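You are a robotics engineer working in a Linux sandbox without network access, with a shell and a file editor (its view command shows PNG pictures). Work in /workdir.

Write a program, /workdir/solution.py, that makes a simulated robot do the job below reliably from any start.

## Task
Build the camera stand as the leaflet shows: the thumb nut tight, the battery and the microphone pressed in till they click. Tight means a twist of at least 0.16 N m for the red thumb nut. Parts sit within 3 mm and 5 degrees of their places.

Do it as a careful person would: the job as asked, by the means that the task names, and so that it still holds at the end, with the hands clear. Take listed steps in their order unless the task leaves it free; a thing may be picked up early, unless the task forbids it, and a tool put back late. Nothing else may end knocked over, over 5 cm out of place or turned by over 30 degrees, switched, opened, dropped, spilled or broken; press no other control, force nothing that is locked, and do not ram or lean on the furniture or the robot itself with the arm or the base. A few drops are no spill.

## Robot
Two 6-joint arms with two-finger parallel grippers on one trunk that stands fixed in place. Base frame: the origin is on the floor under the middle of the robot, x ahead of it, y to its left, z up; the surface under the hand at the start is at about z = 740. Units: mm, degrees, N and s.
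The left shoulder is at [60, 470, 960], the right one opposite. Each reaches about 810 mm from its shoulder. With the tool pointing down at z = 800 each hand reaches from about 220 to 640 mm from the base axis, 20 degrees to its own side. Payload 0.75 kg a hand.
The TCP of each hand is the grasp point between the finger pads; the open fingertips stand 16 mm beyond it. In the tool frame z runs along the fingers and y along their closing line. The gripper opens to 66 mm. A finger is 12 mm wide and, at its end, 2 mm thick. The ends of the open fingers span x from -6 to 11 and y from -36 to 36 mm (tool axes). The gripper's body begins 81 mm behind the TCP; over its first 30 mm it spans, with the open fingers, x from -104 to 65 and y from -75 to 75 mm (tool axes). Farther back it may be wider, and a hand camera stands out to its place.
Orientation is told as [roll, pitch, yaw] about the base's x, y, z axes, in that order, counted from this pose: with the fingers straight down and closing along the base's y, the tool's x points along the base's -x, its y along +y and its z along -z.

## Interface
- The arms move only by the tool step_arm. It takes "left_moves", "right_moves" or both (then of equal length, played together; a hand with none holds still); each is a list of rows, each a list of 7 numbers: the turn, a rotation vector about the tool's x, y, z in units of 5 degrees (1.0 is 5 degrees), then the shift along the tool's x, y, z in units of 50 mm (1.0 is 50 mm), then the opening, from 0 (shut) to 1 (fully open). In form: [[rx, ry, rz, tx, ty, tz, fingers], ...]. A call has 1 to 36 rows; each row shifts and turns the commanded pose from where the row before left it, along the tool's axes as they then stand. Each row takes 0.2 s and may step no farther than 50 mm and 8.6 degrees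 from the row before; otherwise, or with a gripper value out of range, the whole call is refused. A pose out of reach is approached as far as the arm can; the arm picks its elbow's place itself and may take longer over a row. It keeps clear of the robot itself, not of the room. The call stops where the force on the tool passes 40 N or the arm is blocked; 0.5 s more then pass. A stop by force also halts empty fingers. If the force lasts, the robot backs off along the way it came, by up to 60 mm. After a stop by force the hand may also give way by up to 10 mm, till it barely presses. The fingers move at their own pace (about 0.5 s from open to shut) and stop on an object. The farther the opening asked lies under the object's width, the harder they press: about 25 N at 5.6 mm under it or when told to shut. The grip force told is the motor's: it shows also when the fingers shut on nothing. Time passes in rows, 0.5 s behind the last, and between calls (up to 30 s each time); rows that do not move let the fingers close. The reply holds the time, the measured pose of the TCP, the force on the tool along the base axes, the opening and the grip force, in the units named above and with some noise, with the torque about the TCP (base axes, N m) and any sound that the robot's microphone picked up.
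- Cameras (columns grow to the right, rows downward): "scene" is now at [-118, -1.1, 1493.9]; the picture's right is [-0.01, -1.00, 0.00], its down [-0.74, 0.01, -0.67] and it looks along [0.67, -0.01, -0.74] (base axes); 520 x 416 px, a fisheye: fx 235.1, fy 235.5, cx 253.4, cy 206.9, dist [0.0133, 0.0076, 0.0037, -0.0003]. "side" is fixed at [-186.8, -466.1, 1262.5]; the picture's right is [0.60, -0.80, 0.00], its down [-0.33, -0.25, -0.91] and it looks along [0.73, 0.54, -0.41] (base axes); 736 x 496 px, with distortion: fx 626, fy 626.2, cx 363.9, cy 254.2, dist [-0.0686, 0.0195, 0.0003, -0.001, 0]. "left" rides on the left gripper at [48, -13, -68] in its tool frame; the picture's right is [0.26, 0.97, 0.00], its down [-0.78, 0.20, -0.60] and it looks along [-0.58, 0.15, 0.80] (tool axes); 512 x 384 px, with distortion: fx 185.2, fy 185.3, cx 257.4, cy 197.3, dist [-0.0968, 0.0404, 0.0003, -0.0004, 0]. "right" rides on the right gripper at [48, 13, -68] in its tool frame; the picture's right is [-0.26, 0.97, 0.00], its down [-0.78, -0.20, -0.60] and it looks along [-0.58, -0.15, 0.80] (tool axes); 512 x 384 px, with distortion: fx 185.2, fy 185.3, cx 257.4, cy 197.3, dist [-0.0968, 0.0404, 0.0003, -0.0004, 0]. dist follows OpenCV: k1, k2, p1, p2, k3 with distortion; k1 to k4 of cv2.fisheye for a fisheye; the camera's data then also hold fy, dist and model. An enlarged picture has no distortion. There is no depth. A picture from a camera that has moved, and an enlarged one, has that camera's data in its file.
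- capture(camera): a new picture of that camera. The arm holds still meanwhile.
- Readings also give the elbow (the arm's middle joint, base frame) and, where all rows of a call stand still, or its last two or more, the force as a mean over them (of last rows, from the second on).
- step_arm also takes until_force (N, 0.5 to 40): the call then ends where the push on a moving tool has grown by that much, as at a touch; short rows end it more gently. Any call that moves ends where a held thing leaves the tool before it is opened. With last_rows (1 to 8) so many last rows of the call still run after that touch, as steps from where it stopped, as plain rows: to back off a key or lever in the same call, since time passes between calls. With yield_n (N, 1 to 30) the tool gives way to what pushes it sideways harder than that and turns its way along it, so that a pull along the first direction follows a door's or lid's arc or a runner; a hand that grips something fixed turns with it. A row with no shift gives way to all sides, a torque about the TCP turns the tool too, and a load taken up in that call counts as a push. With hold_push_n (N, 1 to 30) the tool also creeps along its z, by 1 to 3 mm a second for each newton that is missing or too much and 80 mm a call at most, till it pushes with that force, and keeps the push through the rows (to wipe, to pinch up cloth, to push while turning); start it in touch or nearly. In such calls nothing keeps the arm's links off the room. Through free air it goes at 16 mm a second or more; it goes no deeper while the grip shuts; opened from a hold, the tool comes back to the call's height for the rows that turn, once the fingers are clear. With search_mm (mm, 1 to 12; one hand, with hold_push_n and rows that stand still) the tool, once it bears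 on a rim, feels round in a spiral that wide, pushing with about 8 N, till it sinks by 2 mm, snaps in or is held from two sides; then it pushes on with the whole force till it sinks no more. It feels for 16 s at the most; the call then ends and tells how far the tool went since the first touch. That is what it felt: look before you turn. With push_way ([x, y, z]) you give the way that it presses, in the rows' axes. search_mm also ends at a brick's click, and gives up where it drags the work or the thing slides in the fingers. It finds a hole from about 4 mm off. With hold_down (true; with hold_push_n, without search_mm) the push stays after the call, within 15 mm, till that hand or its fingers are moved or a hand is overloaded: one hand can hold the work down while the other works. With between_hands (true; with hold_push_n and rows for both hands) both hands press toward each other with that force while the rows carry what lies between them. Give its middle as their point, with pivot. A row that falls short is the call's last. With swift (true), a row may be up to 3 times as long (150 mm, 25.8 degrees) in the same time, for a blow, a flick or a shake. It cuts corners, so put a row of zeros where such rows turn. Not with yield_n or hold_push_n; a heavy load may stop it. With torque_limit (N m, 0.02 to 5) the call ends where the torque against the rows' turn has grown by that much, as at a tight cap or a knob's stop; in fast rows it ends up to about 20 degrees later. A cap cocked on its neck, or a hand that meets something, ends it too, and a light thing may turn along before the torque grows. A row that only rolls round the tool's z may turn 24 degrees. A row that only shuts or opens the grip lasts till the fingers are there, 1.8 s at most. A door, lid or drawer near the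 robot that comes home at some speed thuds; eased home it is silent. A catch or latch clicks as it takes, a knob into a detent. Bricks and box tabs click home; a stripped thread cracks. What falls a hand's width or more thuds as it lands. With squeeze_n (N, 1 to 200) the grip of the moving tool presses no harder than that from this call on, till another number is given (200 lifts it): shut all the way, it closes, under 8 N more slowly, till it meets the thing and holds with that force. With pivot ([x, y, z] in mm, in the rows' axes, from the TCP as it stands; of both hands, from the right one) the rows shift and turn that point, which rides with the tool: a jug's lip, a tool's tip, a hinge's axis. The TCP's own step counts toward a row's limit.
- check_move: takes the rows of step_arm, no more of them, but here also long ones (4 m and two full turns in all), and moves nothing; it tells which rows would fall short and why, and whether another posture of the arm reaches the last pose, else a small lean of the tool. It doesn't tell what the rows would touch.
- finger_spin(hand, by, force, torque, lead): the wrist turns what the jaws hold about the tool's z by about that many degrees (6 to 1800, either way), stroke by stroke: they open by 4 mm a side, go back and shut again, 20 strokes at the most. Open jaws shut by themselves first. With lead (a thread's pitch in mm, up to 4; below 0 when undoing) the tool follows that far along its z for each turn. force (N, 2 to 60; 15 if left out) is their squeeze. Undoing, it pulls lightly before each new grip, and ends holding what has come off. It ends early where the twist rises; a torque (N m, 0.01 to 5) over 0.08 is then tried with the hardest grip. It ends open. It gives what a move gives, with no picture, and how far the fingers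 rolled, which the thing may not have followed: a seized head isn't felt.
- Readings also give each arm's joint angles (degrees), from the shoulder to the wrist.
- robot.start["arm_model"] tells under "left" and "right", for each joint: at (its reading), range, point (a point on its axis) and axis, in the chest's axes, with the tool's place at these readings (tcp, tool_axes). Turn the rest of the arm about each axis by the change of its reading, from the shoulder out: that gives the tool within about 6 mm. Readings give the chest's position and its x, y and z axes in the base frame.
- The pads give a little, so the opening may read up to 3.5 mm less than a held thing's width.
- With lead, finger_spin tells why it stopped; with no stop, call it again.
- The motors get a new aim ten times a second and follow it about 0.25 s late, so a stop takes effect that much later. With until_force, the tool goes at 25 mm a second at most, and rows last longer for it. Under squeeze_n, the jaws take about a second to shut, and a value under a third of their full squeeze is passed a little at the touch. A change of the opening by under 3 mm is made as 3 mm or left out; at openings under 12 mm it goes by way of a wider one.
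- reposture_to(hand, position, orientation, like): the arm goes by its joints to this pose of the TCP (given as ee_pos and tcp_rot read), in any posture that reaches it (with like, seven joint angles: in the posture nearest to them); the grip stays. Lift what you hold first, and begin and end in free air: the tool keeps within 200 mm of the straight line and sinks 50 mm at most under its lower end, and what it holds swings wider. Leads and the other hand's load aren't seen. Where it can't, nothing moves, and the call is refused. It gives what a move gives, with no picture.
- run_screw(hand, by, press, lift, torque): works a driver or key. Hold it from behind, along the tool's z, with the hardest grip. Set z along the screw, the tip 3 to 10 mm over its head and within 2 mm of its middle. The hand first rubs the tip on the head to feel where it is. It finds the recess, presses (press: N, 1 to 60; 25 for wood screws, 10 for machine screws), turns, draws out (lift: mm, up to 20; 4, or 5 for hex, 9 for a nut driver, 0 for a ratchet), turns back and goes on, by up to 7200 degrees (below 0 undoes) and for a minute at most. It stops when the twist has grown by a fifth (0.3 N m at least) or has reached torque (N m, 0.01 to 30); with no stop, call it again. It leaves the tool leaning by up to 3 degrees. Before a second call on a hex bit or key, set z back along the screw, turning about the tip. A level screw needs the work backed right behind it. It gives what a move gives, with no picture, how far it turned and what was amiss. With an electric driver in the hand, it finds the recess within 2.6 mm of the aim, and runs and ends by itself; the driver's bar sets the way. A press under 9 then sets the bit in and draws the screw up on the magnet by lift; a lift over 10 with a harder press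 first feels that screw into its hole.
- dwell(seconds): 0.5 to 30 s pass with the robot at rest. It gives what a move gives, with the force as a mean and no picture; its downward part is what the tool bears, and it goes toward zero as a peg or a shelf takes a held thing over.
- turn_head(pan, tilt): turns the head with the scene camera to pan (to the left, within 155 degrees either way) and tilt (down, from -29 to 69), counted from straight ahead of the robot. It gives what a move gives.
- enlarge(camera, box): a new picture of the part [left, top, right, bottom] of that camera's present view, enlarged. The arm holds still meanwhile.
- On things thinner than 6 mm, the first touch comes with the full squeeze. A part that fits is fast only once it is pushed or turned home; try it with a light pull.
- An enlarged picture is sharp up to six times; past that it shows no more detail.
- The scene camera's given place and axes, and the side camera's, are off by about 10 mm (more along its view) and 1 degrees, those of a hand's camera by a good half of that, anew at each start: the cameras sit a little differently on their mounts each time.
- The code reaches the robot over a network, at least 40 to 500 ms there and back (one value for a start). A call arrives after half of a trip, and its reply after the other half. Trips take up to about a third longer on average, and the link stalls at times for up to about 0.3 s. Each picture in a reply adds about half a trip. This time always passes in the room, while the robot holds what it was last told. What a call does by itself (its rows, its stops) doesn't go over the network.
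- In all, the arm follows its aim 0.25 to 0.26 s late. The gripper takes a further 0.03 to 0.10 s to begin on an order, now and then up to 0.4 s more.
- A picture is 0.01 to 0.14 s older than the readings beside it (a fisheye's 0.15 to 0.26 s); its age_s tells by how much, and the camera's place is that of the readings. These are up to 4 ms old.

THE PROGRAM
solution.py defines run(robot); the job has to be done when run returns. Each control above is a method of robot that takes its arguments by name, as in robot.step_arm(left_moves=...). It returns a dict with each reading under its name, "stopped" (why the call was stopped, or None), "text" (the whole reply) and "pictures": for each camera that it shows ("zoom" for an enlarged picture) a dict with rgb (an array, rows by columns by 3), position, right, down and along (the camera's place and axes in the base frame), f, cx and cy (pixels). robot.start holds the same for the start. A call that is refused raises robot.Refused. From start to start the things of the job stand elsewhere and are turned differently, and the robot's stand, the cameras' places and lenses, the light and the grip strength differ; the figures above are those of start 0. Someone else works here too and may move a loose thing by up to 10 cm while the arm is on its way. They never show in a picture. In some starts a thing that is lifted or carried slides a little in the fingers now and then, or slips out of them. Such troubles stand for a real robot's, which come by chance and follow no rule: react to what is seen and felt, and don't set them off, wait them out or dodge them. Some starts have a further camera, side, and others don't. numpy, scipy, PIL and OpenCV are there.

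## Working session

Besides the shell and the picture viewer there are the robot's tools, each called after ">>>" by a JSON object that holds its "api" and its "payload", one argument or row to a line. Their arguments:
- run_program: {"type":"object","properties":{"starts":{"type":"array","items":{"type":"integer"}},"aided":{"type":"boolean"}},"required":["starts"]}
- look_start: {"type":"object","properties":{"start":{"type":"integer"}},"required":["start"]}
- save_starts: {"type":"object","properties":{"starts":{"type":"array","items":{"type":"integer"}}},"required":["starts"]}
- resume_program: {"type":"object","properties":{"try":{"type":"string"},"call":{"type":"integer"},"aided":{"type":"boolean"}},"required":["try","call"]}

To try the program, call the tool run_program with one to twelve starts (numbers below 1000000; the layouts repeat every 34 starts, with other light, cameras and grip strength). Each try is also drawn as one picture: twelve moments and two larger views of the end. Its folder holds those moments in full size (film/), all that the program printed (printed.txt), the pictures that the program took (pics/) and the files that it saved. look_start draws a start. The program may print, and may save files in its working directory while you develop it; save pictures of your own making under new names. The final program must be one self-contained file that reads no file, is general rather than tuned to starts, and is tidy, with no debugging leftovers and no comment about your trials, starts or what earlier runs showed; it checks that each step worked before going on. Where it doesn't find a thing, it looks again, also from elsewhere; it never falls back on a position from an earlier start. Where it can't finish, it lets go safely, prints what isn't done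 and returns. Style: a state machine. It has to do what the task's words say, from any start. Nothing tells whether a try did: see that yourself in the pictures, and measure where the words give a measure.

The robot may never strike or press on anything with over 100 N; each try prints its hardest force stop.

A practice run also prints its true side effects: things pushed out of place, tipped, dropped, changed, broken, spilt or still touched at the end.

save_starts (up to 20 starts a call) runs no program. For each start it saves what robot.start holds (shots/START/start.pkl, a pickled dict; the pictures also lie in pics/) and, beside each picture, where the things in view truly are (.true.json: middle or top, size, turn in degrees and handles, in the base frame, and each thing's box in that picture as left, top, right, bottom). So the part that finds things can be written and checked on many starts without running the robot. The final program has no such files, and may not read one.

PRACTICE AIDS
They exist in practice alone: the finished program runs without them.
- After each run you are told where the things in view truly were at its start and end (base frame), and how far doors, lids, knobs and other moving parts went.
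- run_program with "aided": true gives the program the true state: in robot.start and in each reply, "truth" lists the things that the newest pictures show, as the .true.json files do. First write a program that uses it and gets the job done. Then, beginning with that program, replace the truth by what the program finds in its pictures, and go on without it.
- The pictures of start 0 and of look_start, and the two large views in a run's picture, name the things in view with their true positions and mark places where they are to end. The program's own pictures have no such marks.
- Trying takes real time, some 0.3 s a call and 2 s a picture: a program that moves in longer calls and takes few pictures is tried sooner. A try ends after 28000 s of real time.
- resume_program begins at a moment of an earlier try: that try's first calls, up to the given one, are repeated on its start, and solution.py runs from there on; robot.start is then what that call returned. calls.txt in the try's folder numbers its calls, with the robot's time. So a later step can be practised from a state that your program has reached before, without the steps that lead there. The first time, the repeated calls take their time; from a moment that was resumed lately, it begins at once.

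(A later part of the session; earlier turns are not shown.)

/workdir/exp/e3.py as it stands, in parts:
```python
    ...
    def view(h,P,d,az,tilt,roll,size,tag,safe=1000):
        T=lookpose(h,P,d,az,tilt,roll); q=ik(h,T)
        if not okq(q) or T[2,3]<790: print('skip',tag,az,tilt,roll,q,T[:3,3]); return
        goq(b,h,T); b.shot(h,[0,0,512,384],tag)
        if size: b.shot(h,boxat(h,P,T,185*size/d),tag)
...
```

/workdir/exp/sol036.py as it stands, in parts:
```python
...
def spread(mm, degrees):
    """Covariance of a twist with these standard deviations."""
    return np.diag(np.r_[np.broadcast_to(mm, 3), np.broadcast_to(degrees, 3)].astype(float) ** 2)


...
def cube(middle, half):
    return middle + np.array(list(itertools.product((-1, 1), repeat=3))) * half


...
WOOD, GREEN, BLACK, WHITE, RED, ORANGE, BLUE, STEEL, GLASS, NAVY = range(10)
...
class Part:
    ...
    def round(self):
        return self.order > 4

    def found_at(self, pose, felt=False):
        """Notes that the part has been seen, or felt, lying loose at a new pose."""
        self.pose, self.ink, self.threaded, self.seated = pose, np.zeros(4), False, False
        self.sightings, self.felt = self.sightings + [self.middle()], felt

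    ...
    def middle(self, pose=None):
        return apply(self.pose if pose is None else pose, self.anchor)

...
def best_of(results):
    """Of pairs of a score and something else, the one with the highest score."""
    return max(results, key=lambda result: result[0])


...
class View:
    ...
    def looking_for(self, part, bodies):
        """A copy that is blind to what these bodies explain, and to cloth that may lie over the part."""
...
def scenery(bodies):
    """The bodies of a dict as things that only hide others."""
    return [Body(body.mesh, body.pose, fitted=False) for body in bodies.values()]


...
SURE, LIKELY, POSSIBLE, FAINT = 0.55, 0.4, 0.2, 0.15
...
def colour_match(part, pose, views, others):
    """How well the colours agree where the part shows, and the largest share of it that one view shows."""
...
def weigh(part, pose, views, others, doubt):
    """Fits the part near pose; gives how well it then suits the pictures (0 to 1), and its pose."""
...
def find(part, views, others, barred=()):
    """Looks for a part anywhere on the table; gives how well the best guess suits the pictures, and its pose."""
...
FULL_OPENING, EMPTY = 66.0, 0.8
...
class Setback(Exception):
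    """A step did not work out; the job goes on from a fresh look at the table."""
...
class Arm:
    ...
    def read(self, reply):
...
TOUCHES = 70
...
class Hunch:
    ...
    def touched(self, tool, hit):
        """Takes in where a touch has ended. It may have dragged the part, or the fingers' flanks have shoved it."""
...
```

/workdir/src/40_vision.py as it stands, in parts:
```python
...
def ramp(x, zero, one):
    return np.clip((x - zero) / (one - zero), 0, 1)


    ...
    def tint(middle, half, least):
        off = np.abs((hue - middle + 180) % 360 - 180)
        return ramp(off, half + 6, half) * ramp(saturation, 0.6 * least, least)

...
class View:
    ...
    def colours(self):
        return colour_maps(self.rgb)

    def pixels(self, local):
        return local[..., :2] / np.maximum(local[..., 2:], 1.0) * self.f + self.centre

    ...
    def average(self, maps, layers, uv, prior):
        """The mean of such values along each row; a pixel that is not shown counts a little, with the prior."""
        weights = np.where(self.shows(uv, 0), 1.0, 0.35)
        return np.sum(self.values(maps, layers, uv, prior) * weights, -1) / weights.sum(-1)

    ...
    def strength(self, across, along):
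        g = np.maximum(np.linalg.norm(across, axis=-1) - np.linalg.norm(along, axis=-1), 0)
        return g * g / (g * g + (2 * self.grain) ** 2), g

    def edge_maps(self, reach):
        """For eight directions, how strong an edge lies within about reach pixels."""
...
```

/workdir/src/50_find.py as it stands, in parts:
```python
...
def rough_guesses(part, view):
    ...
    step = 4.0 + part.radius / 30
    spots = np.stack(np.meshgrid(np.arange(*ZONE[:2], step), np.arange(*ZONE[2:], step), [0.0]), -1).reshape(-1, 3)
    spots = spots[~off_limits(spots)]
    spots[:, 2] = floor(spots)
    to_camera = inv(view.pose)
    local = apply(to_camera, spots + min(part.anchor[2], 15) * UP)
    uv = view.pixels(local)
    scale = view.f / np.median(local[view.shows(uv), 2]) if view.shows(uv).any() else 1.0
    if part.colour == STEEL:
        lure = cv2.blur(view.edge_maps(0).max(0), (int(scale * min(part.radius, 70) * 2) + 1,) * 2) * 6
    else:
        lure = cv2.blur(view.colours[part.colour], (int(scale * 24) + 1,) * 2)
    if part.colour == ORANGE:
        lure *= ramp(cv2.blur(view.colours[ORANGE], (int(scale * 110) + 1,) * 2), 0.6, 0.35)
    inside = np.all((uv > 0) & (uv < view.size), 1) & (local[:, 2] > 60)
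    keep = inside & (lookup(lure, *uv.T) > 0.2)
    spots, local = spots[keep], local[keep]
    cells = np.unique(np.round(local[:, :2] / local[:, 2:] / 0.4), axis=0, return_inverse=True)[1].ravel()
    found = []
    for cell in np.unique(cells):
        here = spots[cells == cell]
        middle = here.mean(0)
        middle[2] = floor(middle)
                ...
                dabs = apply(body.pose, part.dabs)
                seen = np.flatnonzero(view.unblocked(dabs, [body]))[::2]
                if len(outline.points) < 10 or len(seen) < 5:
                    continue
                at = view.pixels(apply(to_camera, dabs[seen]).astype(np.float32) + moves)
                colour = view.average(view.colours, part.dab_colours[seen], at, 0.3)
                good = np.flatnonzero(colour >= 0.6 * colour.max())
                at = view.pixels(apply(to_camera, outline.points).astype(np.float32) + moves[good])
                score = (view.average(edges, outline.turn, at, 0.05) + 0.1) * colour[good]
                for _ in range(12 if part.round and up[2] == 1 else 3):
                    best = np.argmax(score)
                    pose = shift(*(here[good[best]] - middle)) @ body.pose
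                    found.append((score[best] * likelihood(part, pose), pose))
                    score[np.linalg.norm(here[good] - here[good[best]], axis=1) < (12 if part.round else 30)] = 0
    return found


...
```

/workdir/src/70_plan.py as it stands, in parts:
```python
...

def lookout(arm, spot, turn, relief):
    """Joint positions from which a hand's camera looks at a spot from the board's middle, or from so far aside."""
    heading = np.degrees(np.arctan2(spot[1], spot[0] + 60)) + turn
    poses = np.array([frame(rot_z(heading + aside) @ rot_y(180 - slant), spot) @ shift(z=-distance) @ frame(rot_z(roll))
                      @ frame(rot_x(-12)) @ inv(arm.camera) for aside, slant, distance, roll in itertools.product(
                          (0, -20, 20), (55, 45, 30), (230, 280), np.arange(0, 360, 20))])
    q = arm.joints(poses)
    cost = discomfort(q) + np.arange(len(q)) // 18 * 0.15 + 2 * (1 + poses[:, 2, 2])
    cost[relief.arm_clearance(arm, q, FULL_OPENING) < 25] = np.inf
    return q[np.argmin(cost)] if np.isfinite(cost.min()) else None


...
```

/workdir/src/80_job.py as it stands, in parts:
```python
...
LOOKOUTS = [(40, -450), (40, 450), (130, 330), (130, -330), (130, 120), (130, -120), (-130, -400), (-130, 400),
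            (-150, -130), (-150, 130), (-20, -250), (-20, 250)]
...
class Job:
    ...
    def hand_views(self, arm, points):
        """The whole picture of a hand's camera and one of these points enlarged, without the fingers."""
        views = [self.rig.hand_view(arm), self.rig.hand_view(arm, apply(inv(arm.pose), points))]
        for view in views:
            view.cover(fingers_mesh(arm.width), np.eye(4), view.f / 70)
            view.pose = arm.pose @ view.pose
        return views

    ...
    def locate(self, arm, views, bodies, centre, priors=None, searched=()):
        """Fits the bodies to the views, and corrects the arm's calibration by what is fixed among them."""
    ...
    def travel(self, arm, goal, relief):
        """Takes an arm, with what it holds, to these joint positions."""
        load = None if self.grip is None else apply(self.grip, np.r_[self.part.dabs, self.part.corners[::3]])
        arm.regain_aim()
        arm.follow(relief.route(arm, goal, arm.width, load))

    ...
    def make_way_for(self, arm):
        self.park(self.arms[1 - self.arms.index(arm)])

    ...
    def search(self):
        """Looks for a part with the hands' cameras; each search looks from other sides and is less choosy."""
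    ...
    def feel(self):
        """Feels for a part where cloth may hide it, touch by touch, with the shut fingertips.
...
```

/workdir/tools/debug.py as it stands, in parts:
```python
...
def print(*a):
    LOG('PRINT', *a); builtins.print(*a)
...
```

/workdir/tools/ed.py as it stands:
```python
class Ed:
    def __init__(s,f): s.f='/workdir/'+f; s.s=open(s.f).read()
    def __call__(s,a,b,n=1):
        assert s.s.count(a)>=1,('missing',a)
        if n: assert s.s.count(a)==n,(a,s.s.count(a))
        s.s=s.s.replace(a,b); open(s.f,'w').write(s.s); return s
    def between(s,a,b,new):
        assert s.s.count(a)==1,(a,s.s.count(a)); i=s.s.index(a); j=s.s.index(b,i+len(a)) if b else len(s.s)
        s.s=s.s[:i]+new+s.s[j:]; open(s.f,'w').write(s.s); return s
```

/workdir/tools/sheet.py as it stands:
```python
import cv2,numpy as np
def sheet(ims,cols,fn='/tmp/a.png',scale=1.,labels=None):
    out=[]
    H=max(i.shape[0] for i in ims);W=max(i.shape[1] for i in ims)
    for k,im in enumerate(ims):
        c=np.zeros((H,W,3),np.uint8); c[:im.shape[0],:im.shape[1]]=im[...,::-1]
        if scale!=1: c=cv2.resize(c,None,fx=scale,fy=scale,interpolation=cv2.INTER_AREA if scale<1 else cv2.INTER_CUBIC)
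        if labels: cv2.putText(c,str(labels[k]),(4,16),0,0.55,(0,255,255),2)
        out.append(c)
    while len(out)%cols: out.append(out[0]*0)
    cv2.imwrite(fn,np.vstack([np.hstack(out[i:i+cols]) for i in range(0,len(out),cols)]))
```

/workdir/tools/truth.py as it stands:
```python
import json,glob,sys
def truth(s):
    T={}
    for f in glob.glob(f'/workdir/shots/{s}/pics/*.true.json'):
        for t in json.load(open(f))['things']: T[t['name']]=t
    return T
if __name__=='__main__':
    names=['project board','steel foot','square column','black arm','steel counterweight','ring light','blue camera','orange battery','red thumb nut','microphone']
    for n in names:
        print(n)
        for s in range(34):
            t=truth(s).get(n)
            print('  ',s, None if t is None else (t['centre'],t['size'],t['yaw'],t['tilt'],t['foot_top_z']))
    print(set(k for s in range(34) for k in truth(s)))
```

View /tmp/a.png

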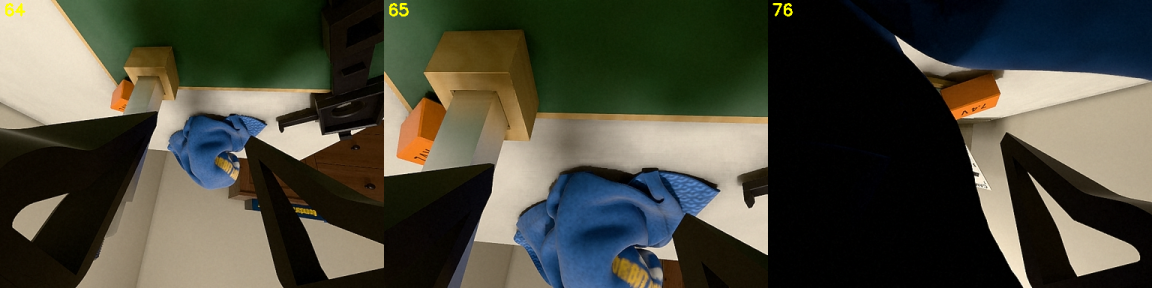

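```bash
cd /workdir && python3 - <<'E'
exec(open('tools/ed.py').read())
e=Ed('src/80_job.py')
e('''            (-150, -130), (-150, 130), (-20, -250), (-20, 250)]
''','''            (-150, -130), (-150, 130), (-20, -250), (-20, 250)]
SIDES = 0, 50, -50
''')
e('''        self.tries, self.searches = dict.fromkeys(self.parts, 0), dict.fromkeys(self.parts, 0)
''','''        self.tries, self.searches, self.touches = (dict.fromkeys(self.parts, 0) for _ in range(3))
''')
e('''        others, fitted = scenery(self.bodies(part)), part.seated or part.threaded
        views, score = [view.looking_for(part, others) for view in views], 0.0
        if part.pose is not None:
            score = weigh(part, part.pose, views, others, spread(2, 3))[0]
            if score > (POSSIBLE if fitted else LIKELY) or colour_match(part, part.pose, views, others)[1] < 0.5:
                return
''','''        others, fitted = scenery(self.bodies(part)), part.seated or part.threaded
        views = [view.looking_for(part, others) for view in views]
        enough = np.clip(0.3 + 0.05 * (len(self.barred[part]) - self.searches[part]), POSSIBLE, LIKELY)
        if part.pose is not None:
            score = weigh(part, part.pose, views, others, spread(2, 3))[0]
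            if score > (POSSIBLE if fitted else LIKELY) or colour_match(part, part.pose, views, others)[1] < 0.5:
                return
            enough = max(score + 0.1, 0.35)
''')
e('''        elif better < max(score + 0.1, POSSIBLE, 0.3 - 0.05 * self.searches[part]):
            return
        part.found_at(pose)
''','''        elif better < enough:
            return
        part.found_at(pose)

    def look_out(self, spot, side):
        """Takes a hand to where it sees a spot on the table from one side; gives its views, if it can get there."""
        arm, relief, centre = self.arms[0 if spot[1] > 0 else 1], self.relief(), np.r_[spot, 15.0]
        q = lookout(arm, centre, side, relief)
        if q is None:
            return []
        self.make_way_for(arm)
        arm.opening = FULL_OPENING
        self.travel(arm, q, relief)
        views, bodies = self.hand_views(arm, cube(centre, (90, 90, 15))), self.bodies(self.part)
        self.locate(arm, views, bodies, centre)
        return [views[1].looking_for(self.part, scenery(bodies))]

    def may_feel(self):
        return self.part.can_be_felt and len(self.covered) > 0 and self.touches[self.part] < 2 * TOUCHES
''')
e.between('''    def search(self):''','''    def feel(self):''','''    def search(self):
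        """Looks for a part with the hands' cameras; each search looks from another side and is less choosy.

        What it finds is then looked at from all sides. It skips places at which the part has been missed twice."""
        part, earlier, others = self.part, self.searches[self.part], scenery(self.bodies(self.part))
        barred = [a for a, b in itertools.combinations(self.barred[part], 2) if np.linalg.norm(a - b) < 25]
        self.tries[part] += 1
        self.searches[part] += 1
        for spot in LOOKOUTS if part.pose is None else [part.middle()[:2]] + LOOKOUTS:
            views = self.look_out(spot, SIDES[earlier % 3])
            score, pose = find(part, views, others, barred)
            if score > max(0.45 - 0.05 * earlier * (part.pose is None), 0.3):
                part.pose = pose
                views += [view for side in SIDES for view in self.look_out(part.middle()[:2], side)]
                part.found_at(best_of([(score / 3, pose), find(part, views, others, barred)])[1])
                return self.survey
        del self.barred[part][:1]
        if not (earlier and self.may_feel()):
            raise Setback(f"the {part.name} is not to be seen")
        return self.feel

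''')
e('''            hunch.touched(arm.pose, hit)
''','''            hunch.touched(arm.pose, hit)
            self.touches[part] += 1
''')
e('if back and covered and part.can_be_felt and not (seen or part.felt):','if back and covered and hidden and self.may_feel() and not (seen or part.felt):')
E
grep -n "def lookout" -A3 src/70_plan.py; sed -i 's/def lookout(arm, spot, turn, relief)/def lookout(arm, spot, side, relief)/; s/spot\[0\] + 60)) + turn/spot[0] + 60)) + side/' src/70_plan.py; grep -n "def best_of" -A4 src/*.py; grep -n "def scenery" -A4 src/*.py; grep -E "== feel|touch|PRINT|width" runs/036_start14[49]/log.txt runs/036_start15[48]/log.txt runs/036_start163/log.txt | grep -v "width [0-9]" | cut -c10-130 | head -50
```

```text
363:def lookout(arm, spot, turn, relief):
364-    """Joint positions from which a hand's camera looks at a spot from the board's middle, or from so far aside."""
365-    heading = np.degrees(np.arctan2(spot[1], spot[0] + 60)) + turn
366-    poses = np.array([frame(rot_z(heading + aside) @ rot_y(180 - slant), spot) @ shift(z=-distance) @ frame(rot_z(roll))
src/40_vision.py:11:def best_of(results):
src/40_vision.py-12-    """Of pairs of a score and something else, the one with the highest score."""
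src/40_vision.py-13-    return max(results, key=lambda result: result[0])
src/40_vision.py-14-
src/40_vision.py-15-
src/40_vision.py:164:def scenery(bodies):
src/40_vision.py-165-    """The bodies of a dict as things that only hide others."""
src/40_vision.py-166-    return [Body(body.mesh, body.pose, fitted=False) for body in bodies.values()]
src/40_vision.py-167-
src/40_vision.py-168-
start144/log.txt: 516.7 1122 == feel thumb nut call 117
start144/log.txt: 536.6 1138     touch [  37.9 -468.3   15. ] HIT best (33-471j) 0.28
start144/log.txt: 554.6 1152     touch [  49.8 -472.     8.8]  best (26-470j) 0.46
start144/log.txt: 572.9 1166     touch [  37.8 -454.    10.7]  best (25-475j) 0.68
start144/log.txt: 590.1 1180     touch [  24.6 -456.9   11. ]  best (26-478j) 0.75
start144/log.txt: 606.0 1193     touch [  20.1 -466.1    9.6]  best (29-484j) 0.65
start144/log.txt: 622.8 1210     touch [  20.4 -478.5   15. ] HIT best (29-484j) 0.86
start144/log.txt: 638.2 1221     touch [   9.3 -483.    10.1]  best (32-484j) 0.89
start149/log.txt: 630.5 1229 PRINT Setback: the thumb nut is not where it was.
start149/log.txt:1219.7 1923 == feel counterweight call 340
start149/log.txt:1244.0 1944     touch levelled by [-0.3 -0.3  2. ]
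start149/log.txt:1244.0 1944     touch [  41.9 -472.6   23.9] HIT best (38-472j) 0.24
start149/log.txt:1266.5 1963     touch [  58.6 -457.5   24.1] HIT best (44-467j) 0.42
start149/log.txt:1287.2 1979     touch [  62.7 -482.1   24. ] HIT best (49-471j) 0.63
start149/log.txt:1305.3 1991     touch [  70.5 -463.1   19.3]  best (45-473j) 0.84
start149/log.txt:1323.0 2003     touch [  58.1 -490.7   18.9]  best (43-470j) 0.91
```

```bash
cd /workdir && for s in 137 159; do ls runs/036_start$s; tail -2 runs/036_start$s/log.txt | cut -c1-120; done; sed -n 17,112p src/40_vision.py; sed -n 138,162p src/40_vision.py; cat src/00_head.py; cat tools/dev.py | head -20
```

```text
log.txt
o
pics
printed.txt
solution.py
  42.7  179   fit#5 hand[-8.3  3.7  8.1 -0.8 -1.4 -2.8] brd 0.84/0.75 foot 0.86/0.83
  42.7  489   fit#6 hand[ 1.   2.  -1.   0.3 -0.6  0.1] brd 0.78/0.74 foot 0.79/0.74
log.txt
pics
printed.txt
solution.py
   0.0   15 == start  call None
    return np.clip((x - zero) / (one - zero), 0, 1)


def colour_maps(rgb):
    """How well each pixel agrees with each of the kit's colours, after a white balance on the table."""
    image = cv2.GaussianBlur(rgb.astype(np.float32), (0, 0), 0.8)
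    pale = image.min(2)
    white = np.median(image[pale >= np.percentile(pale, 85)], 0)
    white = np.clip(white / white.mean(), 0.88, 1.12) * max(white.mean(), 130)
    hue, saturation, value = cv2.split(cv2.cvtColor((image / white).astype(np.float32), cv2.COLOR_RGB2HSV))
    saturation = saturation * value / (value + 0.08)

    def tint(middle, half, least):
        off = np.abs((hue - middle + 180) % 360 - 180)
        return ramp(off, half + 6, half) * ramp(saturation, 0.6 * least, least)

    plain = ramp(saturation, 0.34, 0.22)
    black = ramp(saturation, 0.45, 0.3) * ramp(value, 0.6, 0.3)
    green, blue = tint(135, 30, 0.22), tint(195, 10, 0.4)
    steel = np.maximum(plain * ramp(value, 0.15, 0.45), 0.5 * np.maximum(black, green))
    return np.array([tint(42, 9, 0.3), green, black, plain * ramp(value, 0.8, 0.92), tint(0, 8, 0.5), tint(26, 8, 0.45),
                     blue, steel, (1 - blue) * (1 - green) * ramp(value, 0.95, 0.7), tint(228, 16, 0.4)], np.float32)


def camera_pose(picture):
    U, _, V = np.linalg.svd(np.c_[picture["right"], picture["down"], picture["along"]])
    return frame(U @ V, picture["position"])


class View:
    """An undistorted picture, with the best known pose of its camera."""

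    def __init__(self, picture, pose, nodes=()):
        self.rgb = picture["rgb"]
        self.f, self.centre = picture["f"], np.array([picture["cx"], picture["cy"]]) - 0.5
        self.size = np.array(self.rgb.shape[1::-1])
        self.pose, self.nodes = pose, nodes
        self.hidden = np.zeros(self.rgb.shape[:2], np.uint8)
        tone = cv2.GaussianBlur(np.sqrt(self.rgb.astype(np.float32) + 12) * 16, (0, 0), 0.9)
        self.dx = cv2.Sobel(tone, cv2.CV_32F, 1, 0, scale=0.125)
        self.dy = cv2.Sobel(tone, cv2.CV_32F, 0, 1, scale=0.125)
        self.grain = max(1.2, 2.5 * float(np.median(np.linalg.norm(self.dx, axis=2))))
        self.maps = {}

    def colours(self):
        return colour_maps(self.rgb)

    def pixels(self, local):
        return local[..., :2] / np.maximum(local[..., 2:], 1.0) * self.f + self.centre

    def project(self, points):
        return self.pixels(apply(inv(self.pose), points))

    def rays(self, uv):
        """Directions, in the camera's axes, through these pixels."""
        xy = (np.asarray(uv, float) - self.centre) / self.f
        return np.concatenate([xy, np.ones(xy.shape[:-1] + (1,))], -1)

    def on_plane(self, uv, z):
        rays = self.rays(uv) @ self.pose[:3, :3].T
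        return self.pose[:3, 3] + rays * (z - self.pose[2, 3]) / np.minimum(rays[..., 2:], -1e-3)

    def shows(self, uv, margin=3):
        inside = np.all((uv > margin) & (uv < self.size - 1 - margin), -1)
        ij = np.clip(uv + 0.5, 0, self.size - 1).astype(int)
        return inside & (self.hidden[ij[..., 1], ij[..., 0]] == 0)

    def values(self, maps, layers, uv, elsewhere=0.0):
        """Values of a stack of maps at these pixels."""
        u, v = (np.clip(uv[..., k] + 0.5, 0, self.size[k] - 1).astype(int) for k in range(2))
        return np.where(self.shows(uv, 0), maps[layers, v, u], elsewhere)

    def average(self, maps, layers, uv, prior):
        """The mean of such values along each row; a pixel that is not shown counts a little, with the prior."""
        weights = np.where(self.shows(uv, 0), 1.0, 0.35)
        return np.sum(self.values(maps, layers, uv, prior) * weights, -1) / weights.sum(-1)

    def unblocked(self, points, bodies):
        """Which of these points no body hides."""
        to_camera = inv(self.pose)
        local = apply(to_camera, points)
        depth = cast(local, [(b.mesh, to_camera @ b.pose) for b in bodies])[0]
        return (depth > 1 - 0.5 / np.maximum(local[:, 2], 1)) & (local[:, 2] > 25)

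    def silhouette(self, quads, pose):
        quads = apply(inv(self.pose) @ pose, quads)
        mask = np.zeros_like(self.hidden)
        for quad in quads[quads[:, :, 2].max(1) > 1]:
            cv2.fillConvexPoly(mask, np.clip(self.pixels(quad), -20000, 20000).astype(np.int32), 1)
        return mask

    def cover(self, mesh, pose, margin):
        """Masks out what a roughly known thing near the camera hides."""
        self.hidden |= cv2.dilate(self.silhouette(mesh.quads, pose), np.ones((2 * int(margin) + 1,) * 2, np.uint8))

    def strength(self, across, along):
        g = np.maximum(np.linalg.norm(across, axis=-1) - np.linalg.norm(along, axis=-1), 0)
        return g * g / (g * g + (2 * self.grain) ** 2), g

    def edge_maps(self, reach):
        """For eight directions, how strong an edge lies within about reach pixels."""
        if reach not in self.maps:
            if reach == 0:
                turns = [(np.float32(np.cos(a)), np.float32(np.sin(a))) for a in np.arange(8) * np.pi / 8]
                maps = [self.strength(c * self.dx + s * self.dy, 1.5 * (c * self.dy - s * self.dx))[0]
                        * (cv2.dilate(self.hidden, np.ones((3, 3), np.uint8)) == 0) for c, s in turns]
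            else:
                kernel = cv2.getStructuringElement(cv2.MORPH_ELLIPSE, (reach | 1,) * 2)
                maps = [cv2.GaussianBlur(cv2.dilate(cv2.GaussianBlur(m, (0, 0), 1.0), kernel), (0, 0), 0.6 * reach)
                        for m in self.edge_maps(0)]
            self.maps[reach] = np.array(maps, np.float32)
        return self.maps[reach]


class Body:
    """A mesh at a pose. In a fit it moves with the sum of the twists that nodes names."""

    def __init__(self, mesh, pose, nodes=(), fitted=True):
        self.mesh, self.pose, self.nodes, self.fitted = mesh, pose, nodes, fitted

"""Builds the camera stand of the leaflet with two arms.

The parts are known as simple meshes. They are found and followed by fitting those meshes to the
pictures; the fixed board is the reference that calibrates the cameras and the soft arms. A state
machine takes each part through look, pick, (re-lay), fit and check, in the leaflet's order.
Units: mm, degrees, N. Poses are 4 x 4 matrices.
"""
import copy
import functools
import itertools

import cv2
import numpy as np
from scipy.spatial.transform import Rotation

import sys,glob,pickle,json,time,os
sys.path.insert(0,'/workdir/tools')
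from sheet import sheet
from truth import truth
for _f in sorted(glob.glob('/workdir/src/*.py')): exec(compile(open(_f).read(),_f,'exec'))
np.set_printoptions(precision=2,suppress=True,linewidth=170)
def told(p):
    R=np.c_[p['right'],p['down'],p['along']]; U,_,V=np.linalg.svd(R); return frame(U@V,p['position'])
def pinhole(p):
    if 'dist' not in p: return p
    K=np.array([[p['f'],0,p['cx']-.5],[0,p['fy'],p['cy']-.5],[0,0,1]]); N=K.copy(); N[0,0]=N[1,1]=175
    h,w=p['rgb'].shape[:2]
    m=cv2.initUndistortRectifyMap(K,np.array(p['dist']),None,N,(w,h),cv2.CV_32FC1)
    q=dict(p); q['rgb']=cv2.remap(p['rgb'],*m,cv2.INTER_CUBIC); q['f']=175; q.pop('dist'); return q
def overlay(v,bodies,gamma=0.6,scale=1,col=(255,0,255),crop=None):
    im=(255*(v.rgb/255.)**gamma).astype(np.uint8)
    e=cv2.morphologyEx(v.hidden,cv2.MORPH_GRADIENT,np.ones((2,2),np.uint8)); im[e>0]=(0,255,255)
    if scale!=1: im=cv2.resize(im,None,fx=scale,fy=scale,interpolation=cv2.INTER_CUBIC)
    for b in bodies:
        o=Outline(v,b,bodies,np.zeros(3),5000)
```

```bash
cd /workdir && grep -n "edge_maps\|\.colours\[\|\.colours\b" src/*.py | grep -v "mesh.colours\|self.colours, \(self\|colours\)" | cut -c1-170; sed -n 262,300p src/40_vision.py; free -m
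```

```text
src/20_mesh.py:23:        self.quads, self.normals, self.colours = np.zeros((0, 4, 3)), np.zeros((0, 3)), np.zeros(0, int)
src/20_mesh.py:40:        self.colours = np.r_[self.colours, np.full(index.size, colour)]
src/20_mesh.py:75:        self.colours = np.r_[self.colours, np.full(len(outline), colour)]
src/40_vision.py:117:        mask = cv2.morphologyEx((self.colours[colours].max(0) > 0.6).astype(np.uint8), cv2.MORPH_OPEN, speck)
src/40_vision.py:132:        view.colours, view.maps = self.colours.copy(), {}
src/40_vision.py:133:        view.colours[part.colour] *= 1 - 0.5 * alike
src/40_vision.py:142:    def edge_maps(self, reach):
src/40_vision.py:152:                        for m in self.edge_maps(0)]
src/40_vision.py:287:                score += o.view.edge_maps(reach)[o.turn, v, u].sum(1) * min(o.spacing, 12) / 8
src/50_find.py:15:    green = cv2.morphologyEx((view.colours[GREEN] > 0.5).astype(np.uint8), cv2.MORPH_OPEN, np.ones((2, 2), np.uint8))
src/50_find.py:71:        lure = cv2.blur(view.edge_maps(0).max(0), (int(scale * min(part.radius, 70) * 2) + 1,) * 2) * 6
src/50_find.py:73:        lure = cv2.blur(view.colours[part.colour], (int(scale * 24) + 1,) * 2)
src/50_find.py:75:        lure *= ramp(cv2.blur(view.colours[ORANGE], (int(scale * 110) + 1,) * 2), 0.6, 0.35)
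src/50_find.py:87:        edges = view.edge_maps(reach) - 0.5 * view.edge_maps(reach).mean(0)
src/50_find.py:97:                colour = view.average(view.colours, part.dab_colours[seen], at, 0.3)
src/50_find.py:117:        values.append(view.values(view.colours, part.dab_colours[seen], uv[seen]))
src/50_find.py:122:            halo.append(view.values(view.colours, part.colour, rim + 0.4 * (rim - rim.mean(0))).mean())
                        outline.flow = outline.flow @ M
                        found.append(outline)
        return found

    def search(self, name, tries=1500):
        """Coarse-to-fine random search of one twist's prior; gives a few distinct best guesses."""
        outlines, slot = self.outlines(self.count // 3, name), self.slots[name]
        if not outlines:
            return [self.x]
        rng = np.random.default_rng(0)
        root = np.linalg.cholesky(self.prior[slot, slot])
        flows = [(o.flow[:, :, slot] @ root).astype(np.float32) for o in outlines]
        blur = max(np.sqrt(np.mean(np.sum(flow ** 2, (1, 2)))) for flow in flows)
        start = np.linalg.solve(root, self.x[slot])
        z, scale = start[None], 1.2
        while True:
            reach = int(np.clip(2 ** np.round(np.log2(blur * scale / 3)), 1, 16))
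            noise = scale * rng.standard_normal((tries, 6))
            noise[:len(z)] = 0
            z = z[np.arange(tries) % len(z)] + noise
            moves = (z - start).astype(np.float32)
            score = -0.5 * np.sum(z * z, 1) * (0.6 if reach < 3 else 0.15)
            for o, flow in zip(outlines, flows):
                u, v = (np.clip(o.uv[:, k] + 0.5 + moves @ flow[:, k].T, 0, o.view.size[k] - 1).astype(int)
                        for k in range(2))
                score += o.view.edge_maps(reach)[o.turn, v, u].sum(1) * min(o.spacing, 12) / 8
            z = z[np.argsort(-score)]
            if blur * scale < 2.5:
                break
            z, scale = z[:40], scale * 0.6
        across = np.concatenate([np.einsum("nk,nkp->np", o.normal, flow) for o, flow in zip(outlines, flows)])
        best = [z[0]]
        for guess in z[1:300]:
            if len(best) < 3 and min(np.sqrt(np.mean((across @ (guess - b)) ** 2)) for b in best) > 2.5:
                best.append(guess)
        guesses = np.tile(self.x, (len(best), 1))
        guesses[:, slot] = np.array(best) @ root.T
        return guesses

               total        used        free      shared  buff/cache   available
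Mem:            3984         349        3507          13         382        3635
Swap:              0           0           0
```

```bash
cd /workdir && python3 - <<'E'
exec(open('tools/ed.py').read())
e=Ed('src/40_vision.py')
e('tint(228, 16, 0.4)], np.float32)','tint(228, 16, 0.4)], np.float16)')
e('''        """For eight directions, how strong an edge lies within about reach pixels."""''','''        """For eight directions, how strong an edge (up to 255) lies within about reach pixels."""''')
e('''                maps = [self.strength(c * self.dx + s * self.dy, 1.5 * (c * self.dy - s * self.dx))[0]
                        * (cv2.dilate(self.hidden, np.ones((3, 3), np.uint8)) == 0) for c, s in turns]''','''                maps = [255 * self.strength(c * self.dx + s * self.dy, 1.5 * (c * self.dy - s * self.dx))[0]
                        * (cv2.dilate(self.hidden, np.ones((3, 3), np.uint8)) == 0) for c, s in turns]''')
e('self.maps[reach] = np.array(maps, np.float32)','self.maps[reach] = np.array([np.round(m) for m in maps], np.uint8)')
e('[o.turn, v, u].sum(1) * min(o.spacing, 12) / 8','[o.turn, v, u].sum(1) / 255 * min(o.spacing, 12) / 8')
e=Ed('src/50_find.py')
e.between('''    if part.colour == STEEL:
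        lure =''','''    inside = np.all(''','''    if part.colour == STEEL:
        lure = blurred(view.edge_maps(0).max(0), scale * min(part.radius, 70) * 2) * 6 / 255
    else:
        lure = blurred(view.colours[part.colour], scale * 24)
    if part.colour == ORANGE:
        lure *= ramp(blurred(view.colours[ORANGE], scale * 110), 0.6, 0.35)
''')
e('edges = view.edge_maps(reach) - 0.5 * view.edge_maps(reach).mean(0)','edges = view.edge_maps(reach) - 0.5 * view.edge_maps(reach).mean(0, np.float32)')
e('(view.average(edges, outline.turn, at, 0.05) + 0.1)','(view.average(edges, outline.turn, at, 13) / 255 + 0.1)')
e=Ed('src/40_vision.py')
e('''def colour_maps(rgb):''','''def blurred(image, pixels):
    return cv2.blur(image.astype(np.float32), (int(pixels) + 1,) * 2)


def colour_maps(rgb):''')
E
python3 exp/tmem.py
```

```text
import           now   82 shared  42 peak   82  traced peak    0 0.5s
planner          now   87 shared  42 peak   88  traced peak    8 12.6s
views            now  121 shared  46 peak  121  traced peak   36 12.7s
fit              now  154 shared  49 peak  158  traced peak   62 13.8s
leaflet          now  152 shared  49 peak  167  traced peak   78 16.2s
covered          now  172 shared  50 peak  178  traced peak   86 16.5s
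column 0.48      now  220 shared  51 peak  230  traced peak  137 56.0s
ring light 0.95  now  216 shared  51 peak  232  traced peak  139 62.3s
arm 0.80         now  214 shared  51 peak  232  traced peak  134 94.4s
camera 0.62      now  217 shared  51 peak  232  traced peak  122 100.2s
battery 0.70     now  215 shared  51 peak  232  traced peak  134 113.5s
thumb nut 0.28   now  216 shared  51 peak  232  traced peak  122 116.0s
microphone 0.57  now  215 shared  51 peak  232  traced peak  134 139.5s
counterweight 0.81 now  217 shared  51 peak  233  traced peak  135 147.8s
plan             now  217 shared  51 peak  233  traced peak   98 150.9s
plan             now  217 shared  51 peak  233  traced peak   91 151.4s
```

```bash
cd /workdir && ls -t tools exp | head -70 | tr '\n' ' '; grep -l "find(" exp/*.py tools/*.py | xargs ls -t | head -8 | tr '\n' ' '; cat tools/truth.py | head -12 | cut -c1-200
```

```text
exp: tmem.py sol036.py cloth.py tfeel.py sol032.py tleaf.py tlabel.py bench.py bench.sh bench mkbench.py tfind.py tplan.py twhy.py src025 poses cache.py sol025.py tstroke.py screw2.py nutfit.py screw1.py e14.py e13.py an12.py e12.py an11.py e11.py an9.py e10.py e9.py tcase.py e7.py e8.py cam.py an6b.py an6.py e6.py an5b.py an5.py e5.py an4b.py an4.py e4.py e3.py ba1.pkl e2.py base.py e1.py  tools: debug.py debug_cfg.py pics.py st.py ed.py show.py lg.sh dev.py gm2.py ba.py gm.py pm.py sheet.py truth.py exp/tmem.py exp/sol036.py tools/debug.py exp/sol032.py exp/tlabel.py exp/bench.py exp/tfind.py exp/cache.py import json,glob,sys
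def truth(s):
    T={}
    for f in glob.glob(f'/workdir/shots/{s}/pics/*.true.json'):
        for t in json.load(open(f))['things']: T[t['name']]=t
    return T
if __name__=='__main__':
    names=['project board','steel foot','square column','black arm','steel counterweight','ring light','blue camera','orange battery','red thumb nut','microphone']
    for n in names:
        print(n)
        for s in range(34):
            t=truth(s).get(n)
```

```bash
cd /workdir && cat exp/bench.sh; cat exp/bench.py; cat exp/tfind.py | head -40; ls exp/bench | wc -l; ls -t exp/bench | head -3; ls /tmp/bench* /tmp/*.txt 2>/dev/null
```

```text
export OMP_NUM_THREADS=1; cd /workdir; F=(exp/bench/*.pkl); N=${#F[@]}; H=$((N/2))
python3 exp/bench.py /tmp/b1.pkl ${F[@]:0:$H} > /tmp/o1 2>&1 & python3 exp/bench.py /tmp/b2.pkl ${F[@]:$H} > /tmp/o2 2>&1; wait; cat /tmp/o1 /tmp/o2
# finder benchmark: per part the score of the best true and the best false candidate
exec(open('/workdir/exp/tfind.py').read().split("if __name__")[0])
_w=weigh; C=[]
def weigh(part,pose,*a):
    r=_w(part,pose,*a); C.append(r); return r
def clutter0(part,pose,views):
    out=[]
    for v in views:
        uv=v.project(apply(pose,part.corners))
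        if v.shows(uv).mean()<.3: continue
        k=v.f/np.linalg.norm(v.pose[:3,3]-part.middle(pose)); m=np.zeros_like(v.hidden); cv2.fillConvexPoly(m,cv2.convexHull(uv.astype(np.int32)),1)
        d=cv2.distanceTransform(1-m,cv2.DIST_L2,3); band=(d>3)&(d<3+12*k)&(v.hidden==0)
        if band.any(): out.append(v.edge_maps(0).max(0)[band].mean())
    return np.mean(out) if out else 0
ALL=[]
for f in sys.argv[2:]:
    s,L=pickle.load(open(f,'rb')); V=[View(p,T,('scene',)) for p,T in L]; TR=truth(s%34); B=np.array(TR['project board']['centre'])*[1,1,0]+[0,0,740]
    kit=make_kit(); others=[BOARD,Body(kit['foot'].mesh,np.eye(4),fitted=False),Body(kit['column'].mesh,shift(*COLUMN_HOLDER,MAT),fitted=False)]; out=os.path.basename(f)[:-4]
    for n in EASIEST_FIRST[1:]:
        p=kit[n]; t=TR[NAME[n]]; C.clear(); W=[v.looking_for(p,others) for v in V]; q,T=find(p,W,others)
        err=lambda T:np.linalg.norm(apply(T,(p.corners.min(0)+p.corners.max(0))/2)+B-t['centre'])
        for sc,P in C: P2=set_down(p,P,V[0].pose[:3,3]); ALL.append((out[:3],n,sc,likelihood(p,P2),0,err(P2),abs(angle_between(P[:3,2],UP)-t['tilt']),p.middle(P2)))
        if T is None: out+=f' | {n[:3]} NONE'; continue
        tilt=angle_between(T[:3,2],UP); e=err(T)
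        out+=f' | {n[:3]} {q:.2f}'+(f' e{e:.0f}!' if e>10 else '')+(f' t{tilt:.0f}/{t["tilt"]}' if abs(tilt-t['tilt'])>7 else '')
        if q>LIKELY: others.append(Body(p.mesh,T,fitted=False))
    print(out,flush=True)
pickle.dump(ALL,open(sys.argv[1],'wb'))
exec(open('/workdir/tools/dev.py').read())
NAME={'battery':'orange battery','column':'square column','arm':'black arm','thumb nut':'red thumb nut','counterweight':'steel counterweight','ring light':'ring light','camera':'blue camera','microphone':'microphone'}
def load(s):
    L=pickle.load(open(glob.glob(f'runs/01[02]_start{s}/log.pkl')[0],'rb'))
    w=View(L[0]['pic'],told(L[0]['pic'])); ok=find_board(w,[BOARD]); fix=w.pose@inv(told(L[0]['pic']))
    V=[View(l['pic'],fix@told(l['pic']),('scene',)) for l in L[1:]]
    f=Fit(V,[BOARD],{'scene':spread(4,.4)},np.zeros(3),count=600).solve('scene')
    return V,f,ok
if __name__=='__main__':
  ims=[]
  for s in map(int,sys.argv[1:]):
    t0=time.time(); V,f,ok=load(s); TR=truth(s); B=np.array(TR['project board']['centre'])*[1,1,0]+[0,0,740]
    out=f'{s:2d} {f.matched()[0]:.2f} |'; kit=make_kit(); others=[BOARD,Body(kit['foot'].mesh,np.eye(4),fitted=False)]
    for n in ('column','ring light','arm','camera','battery','thumb nut','microphone','counterweight'):
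        p=kit[n]
        if p.name=='column': q,T=weigh(p,shift(*COLUMN_HOLDER,MAT),V,others,spread(1,1.5))
        else: q,T=find(p,[v.looking_for(p,others) for v in V],others)
        t=TR[NAME[p.name]]
        if T is None: out+=f' {p.name[:3]} NONE |'; continue
        c=apply(T,(p.corners.min(0)+p.corners.max(0))/2); e=np.linalg.norm(c+B-t['centre']); tilt=angle_between(T[:3,2],UP)
        out+=f' {p.name[:3]} {q:.2f} e{e:.0f}{"!!" if e>10 else ""}'+(f' t{tilt:.0f}/{t["tilt"]}' if abs(tilt-t['tilt'])>5 else '')
        if q>.3: others.append(Body(p.mesh,T,fitted=False))
    print(out,f'{time.time()-t0:.0f}s',flush=True)
    ims+=[overlay(v,others,gamma=.8) for v in V]
  sheet(ims[:12],6,scale=.6)
24
L23.pkl
L27.pkl
L22.pkl
/tmp/c1.txt
/tmp/p1.txt
/tmp/p2.txt
```

```bash
cd /workdir && sed -i 's/P2=set_down(/P2=grounded(/' exp/bench.py && sed -i "s#for _f in sorted(glob.glob('/workdir/src/\*.py'))#for _f in sorted(glob.glob(os.environ.get('SRC','/workdir/src/*.py')))#" tools/dev.py && (time timeout 570 bash exp/bench.sh > /tmp/new.txt) 2>&1 | grep real; cat /tmp/o1 /tmp/o2 | wc -l
```

```text
real	8m29.566s
24
```

```bash
cd /workdir && cat /tmp/new.txt; (SRC=/workdir/exp/sol036.py timeout 570 bash exp/bench.sh > /tmp/old.txt); python3 - <<'E'
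import re
def rd(f):
    d={}
    for l in open(f):
        p=l.strip().split(' | ')
        for x in p[1:]: d[p[0],x[:3]]=x[4:]
    return d
a,b=rd('/tmp/old.txt'),rd('/tmp/new.txt'); print(len(a),len(b))
for k in a:
    sa,sb=a[k].split(' ',1),b[k].split(' ',1)
    if ('!' in a[k])!=('!' in b[k]) or ('t' in a[k])!=('t' in b[k]) or 'NONE' not in a[k]+b[k] and abs(float(sa[0])-float(sb[0]))>.06: print(k,a[k],'->',b[k])
E
```

```text
L00 | rin 0.86 | arm 0.72 | cam 0.57 | bat 0.76 t91/0 | thu 0.69 | mic 0.64 | cou 0.74
L01 | rin 0.82 | arm 0.77 | cam 0.49 | bat 0.73 t92/0 | thu 0.83 | mic 0.67 | cou 0.82
L02 | rin 0.78 | arm 0.68 | cam 0.46 | bat 0.69 | thu 0.71 | mic 0.51 | cou 0.57
L03 | rin 0.88 | arm 0.73 | cam 0.45 | bat 0.78 t93/0 | thu 0.69 | mic 0.73 | cou 0.80
L04 | rin 0.88 | arm 0.74 | cam 0.57 | bat 0.89 | thu 0.77 | mic 0.53 | cou 0.83
L05 | rin 0.78 | arm 0.74 | cam 0.51 | bat 0.67 t90/0 | thu 0.89 | mic 0.45 | cou 0.75
L06 | rin 0.85 | arm 0.79 | cam 0.62 | bat 0.79 | thu 0.83 | mic 0.56 | cou 0.81
L07 | rin 0.81 | arm 0.70 | cam 0.59 | bat 0.84 t91/0 | thu 0.71 | mic 0.47 | cou 0.76
L08 | rin 0.92 | arm 0.73 | cam 0.68 | bat 0.74 | thu 0.23 e14! t89/0 | mic 0.56 | cou 0.73
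L09 | rin 0.90 | arm 0.71 | cam 0.63 | bat 0.68 t113/23 | thu 0.78 | mic 0.62 | cou 0.71
L10 | rin 0.94 | arm 0.73 | cam 0.61 | bat 0.72 t93/0 | thu 0.64 | mic 0.61 | cou 0.65
L11 | rin 0.93 | arm 0.61 | cam 0.67 | bat 0.71 t90/12 | thu 0.64 | mic 0.58 t99/90 | cou 0.65
L12 | rin 0.90 | arm 0.74 | cam 0.48 | bat 0.81 t92/0 | thu 0.75 | mic 0.63 | cou 0.72
L13 | rin 0.91 | arm 0.61 | cam 0.58 | bat 0.77 t93/0 | thu 0.68 | mic 0.60 | cou 0.43
L14 | rin 0.84 | arm 0.78 | cam 0.50 | bat 0.68 t93/0 | thu 0.77 | mic 0.68 | cou 0.71
L16 | rin 0.87 | arm 0.76 | cam 0.63 | bat 0.69 t77/20 | thu 0.74 | mic 0.62 | cou 0.68
L17 | rin 0.82 | arm 0.75 | cam 0.56 | bat 0.71 | thu 0.81 | mic 0.63 | cou 0.86
L18 | rin 0.88 | arm 0.67 | cam 0.61 | bat 0.81 t90/0 | thu 0.76 | mic 0.65 | cou 0.84
L20 | rin 0.88 | arm 0.64 | cam 0.56 | bat 0.24 e882! t88/19 | thu 0.68 | mic 0.65 | cou 0.67
L22 | rin 0.90 | arm 0.64 | cam 0.59 | bat 0.76 t1/90 | thu 0.82 | mic 0.70 | cou 0.78
L23 | rin 0.80 | arm 0.60 | cam 0.64 | bat 0.73 | thu 0.77 | mic 0.47 | cou 0.34 e326!
L24 | rin 0.83 | arm 0.71 | cam 0.52 | bat 0.75 | thu 0.73 | mic 0.71 | cou 0.81
L26 | rin 0.93 | arm 0.77 | cam 0.63 | bat 0.72 t92/0 | thu 0.72 | mic 0.65 | cou 0.82
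L27 | rin 0.90 | arm 0.63 | cam 0.58 | bat 0.84 t87/0 | thu 0.67 | mic 0.56 | cou 0.78
168 168
('L03', 'bat') 0.78 -> 0.78 t93/0
('L04', 'bat') 0.90 t87/0 -> 0.89
('L08', 'thu') 0.25 t15/0 -> 0.23 e14! t89/0
('L11', 'mic') 0.55 -> 0.58 t99/90
('L23', 'bat') 0.74 t89/0 -> 0.73
```

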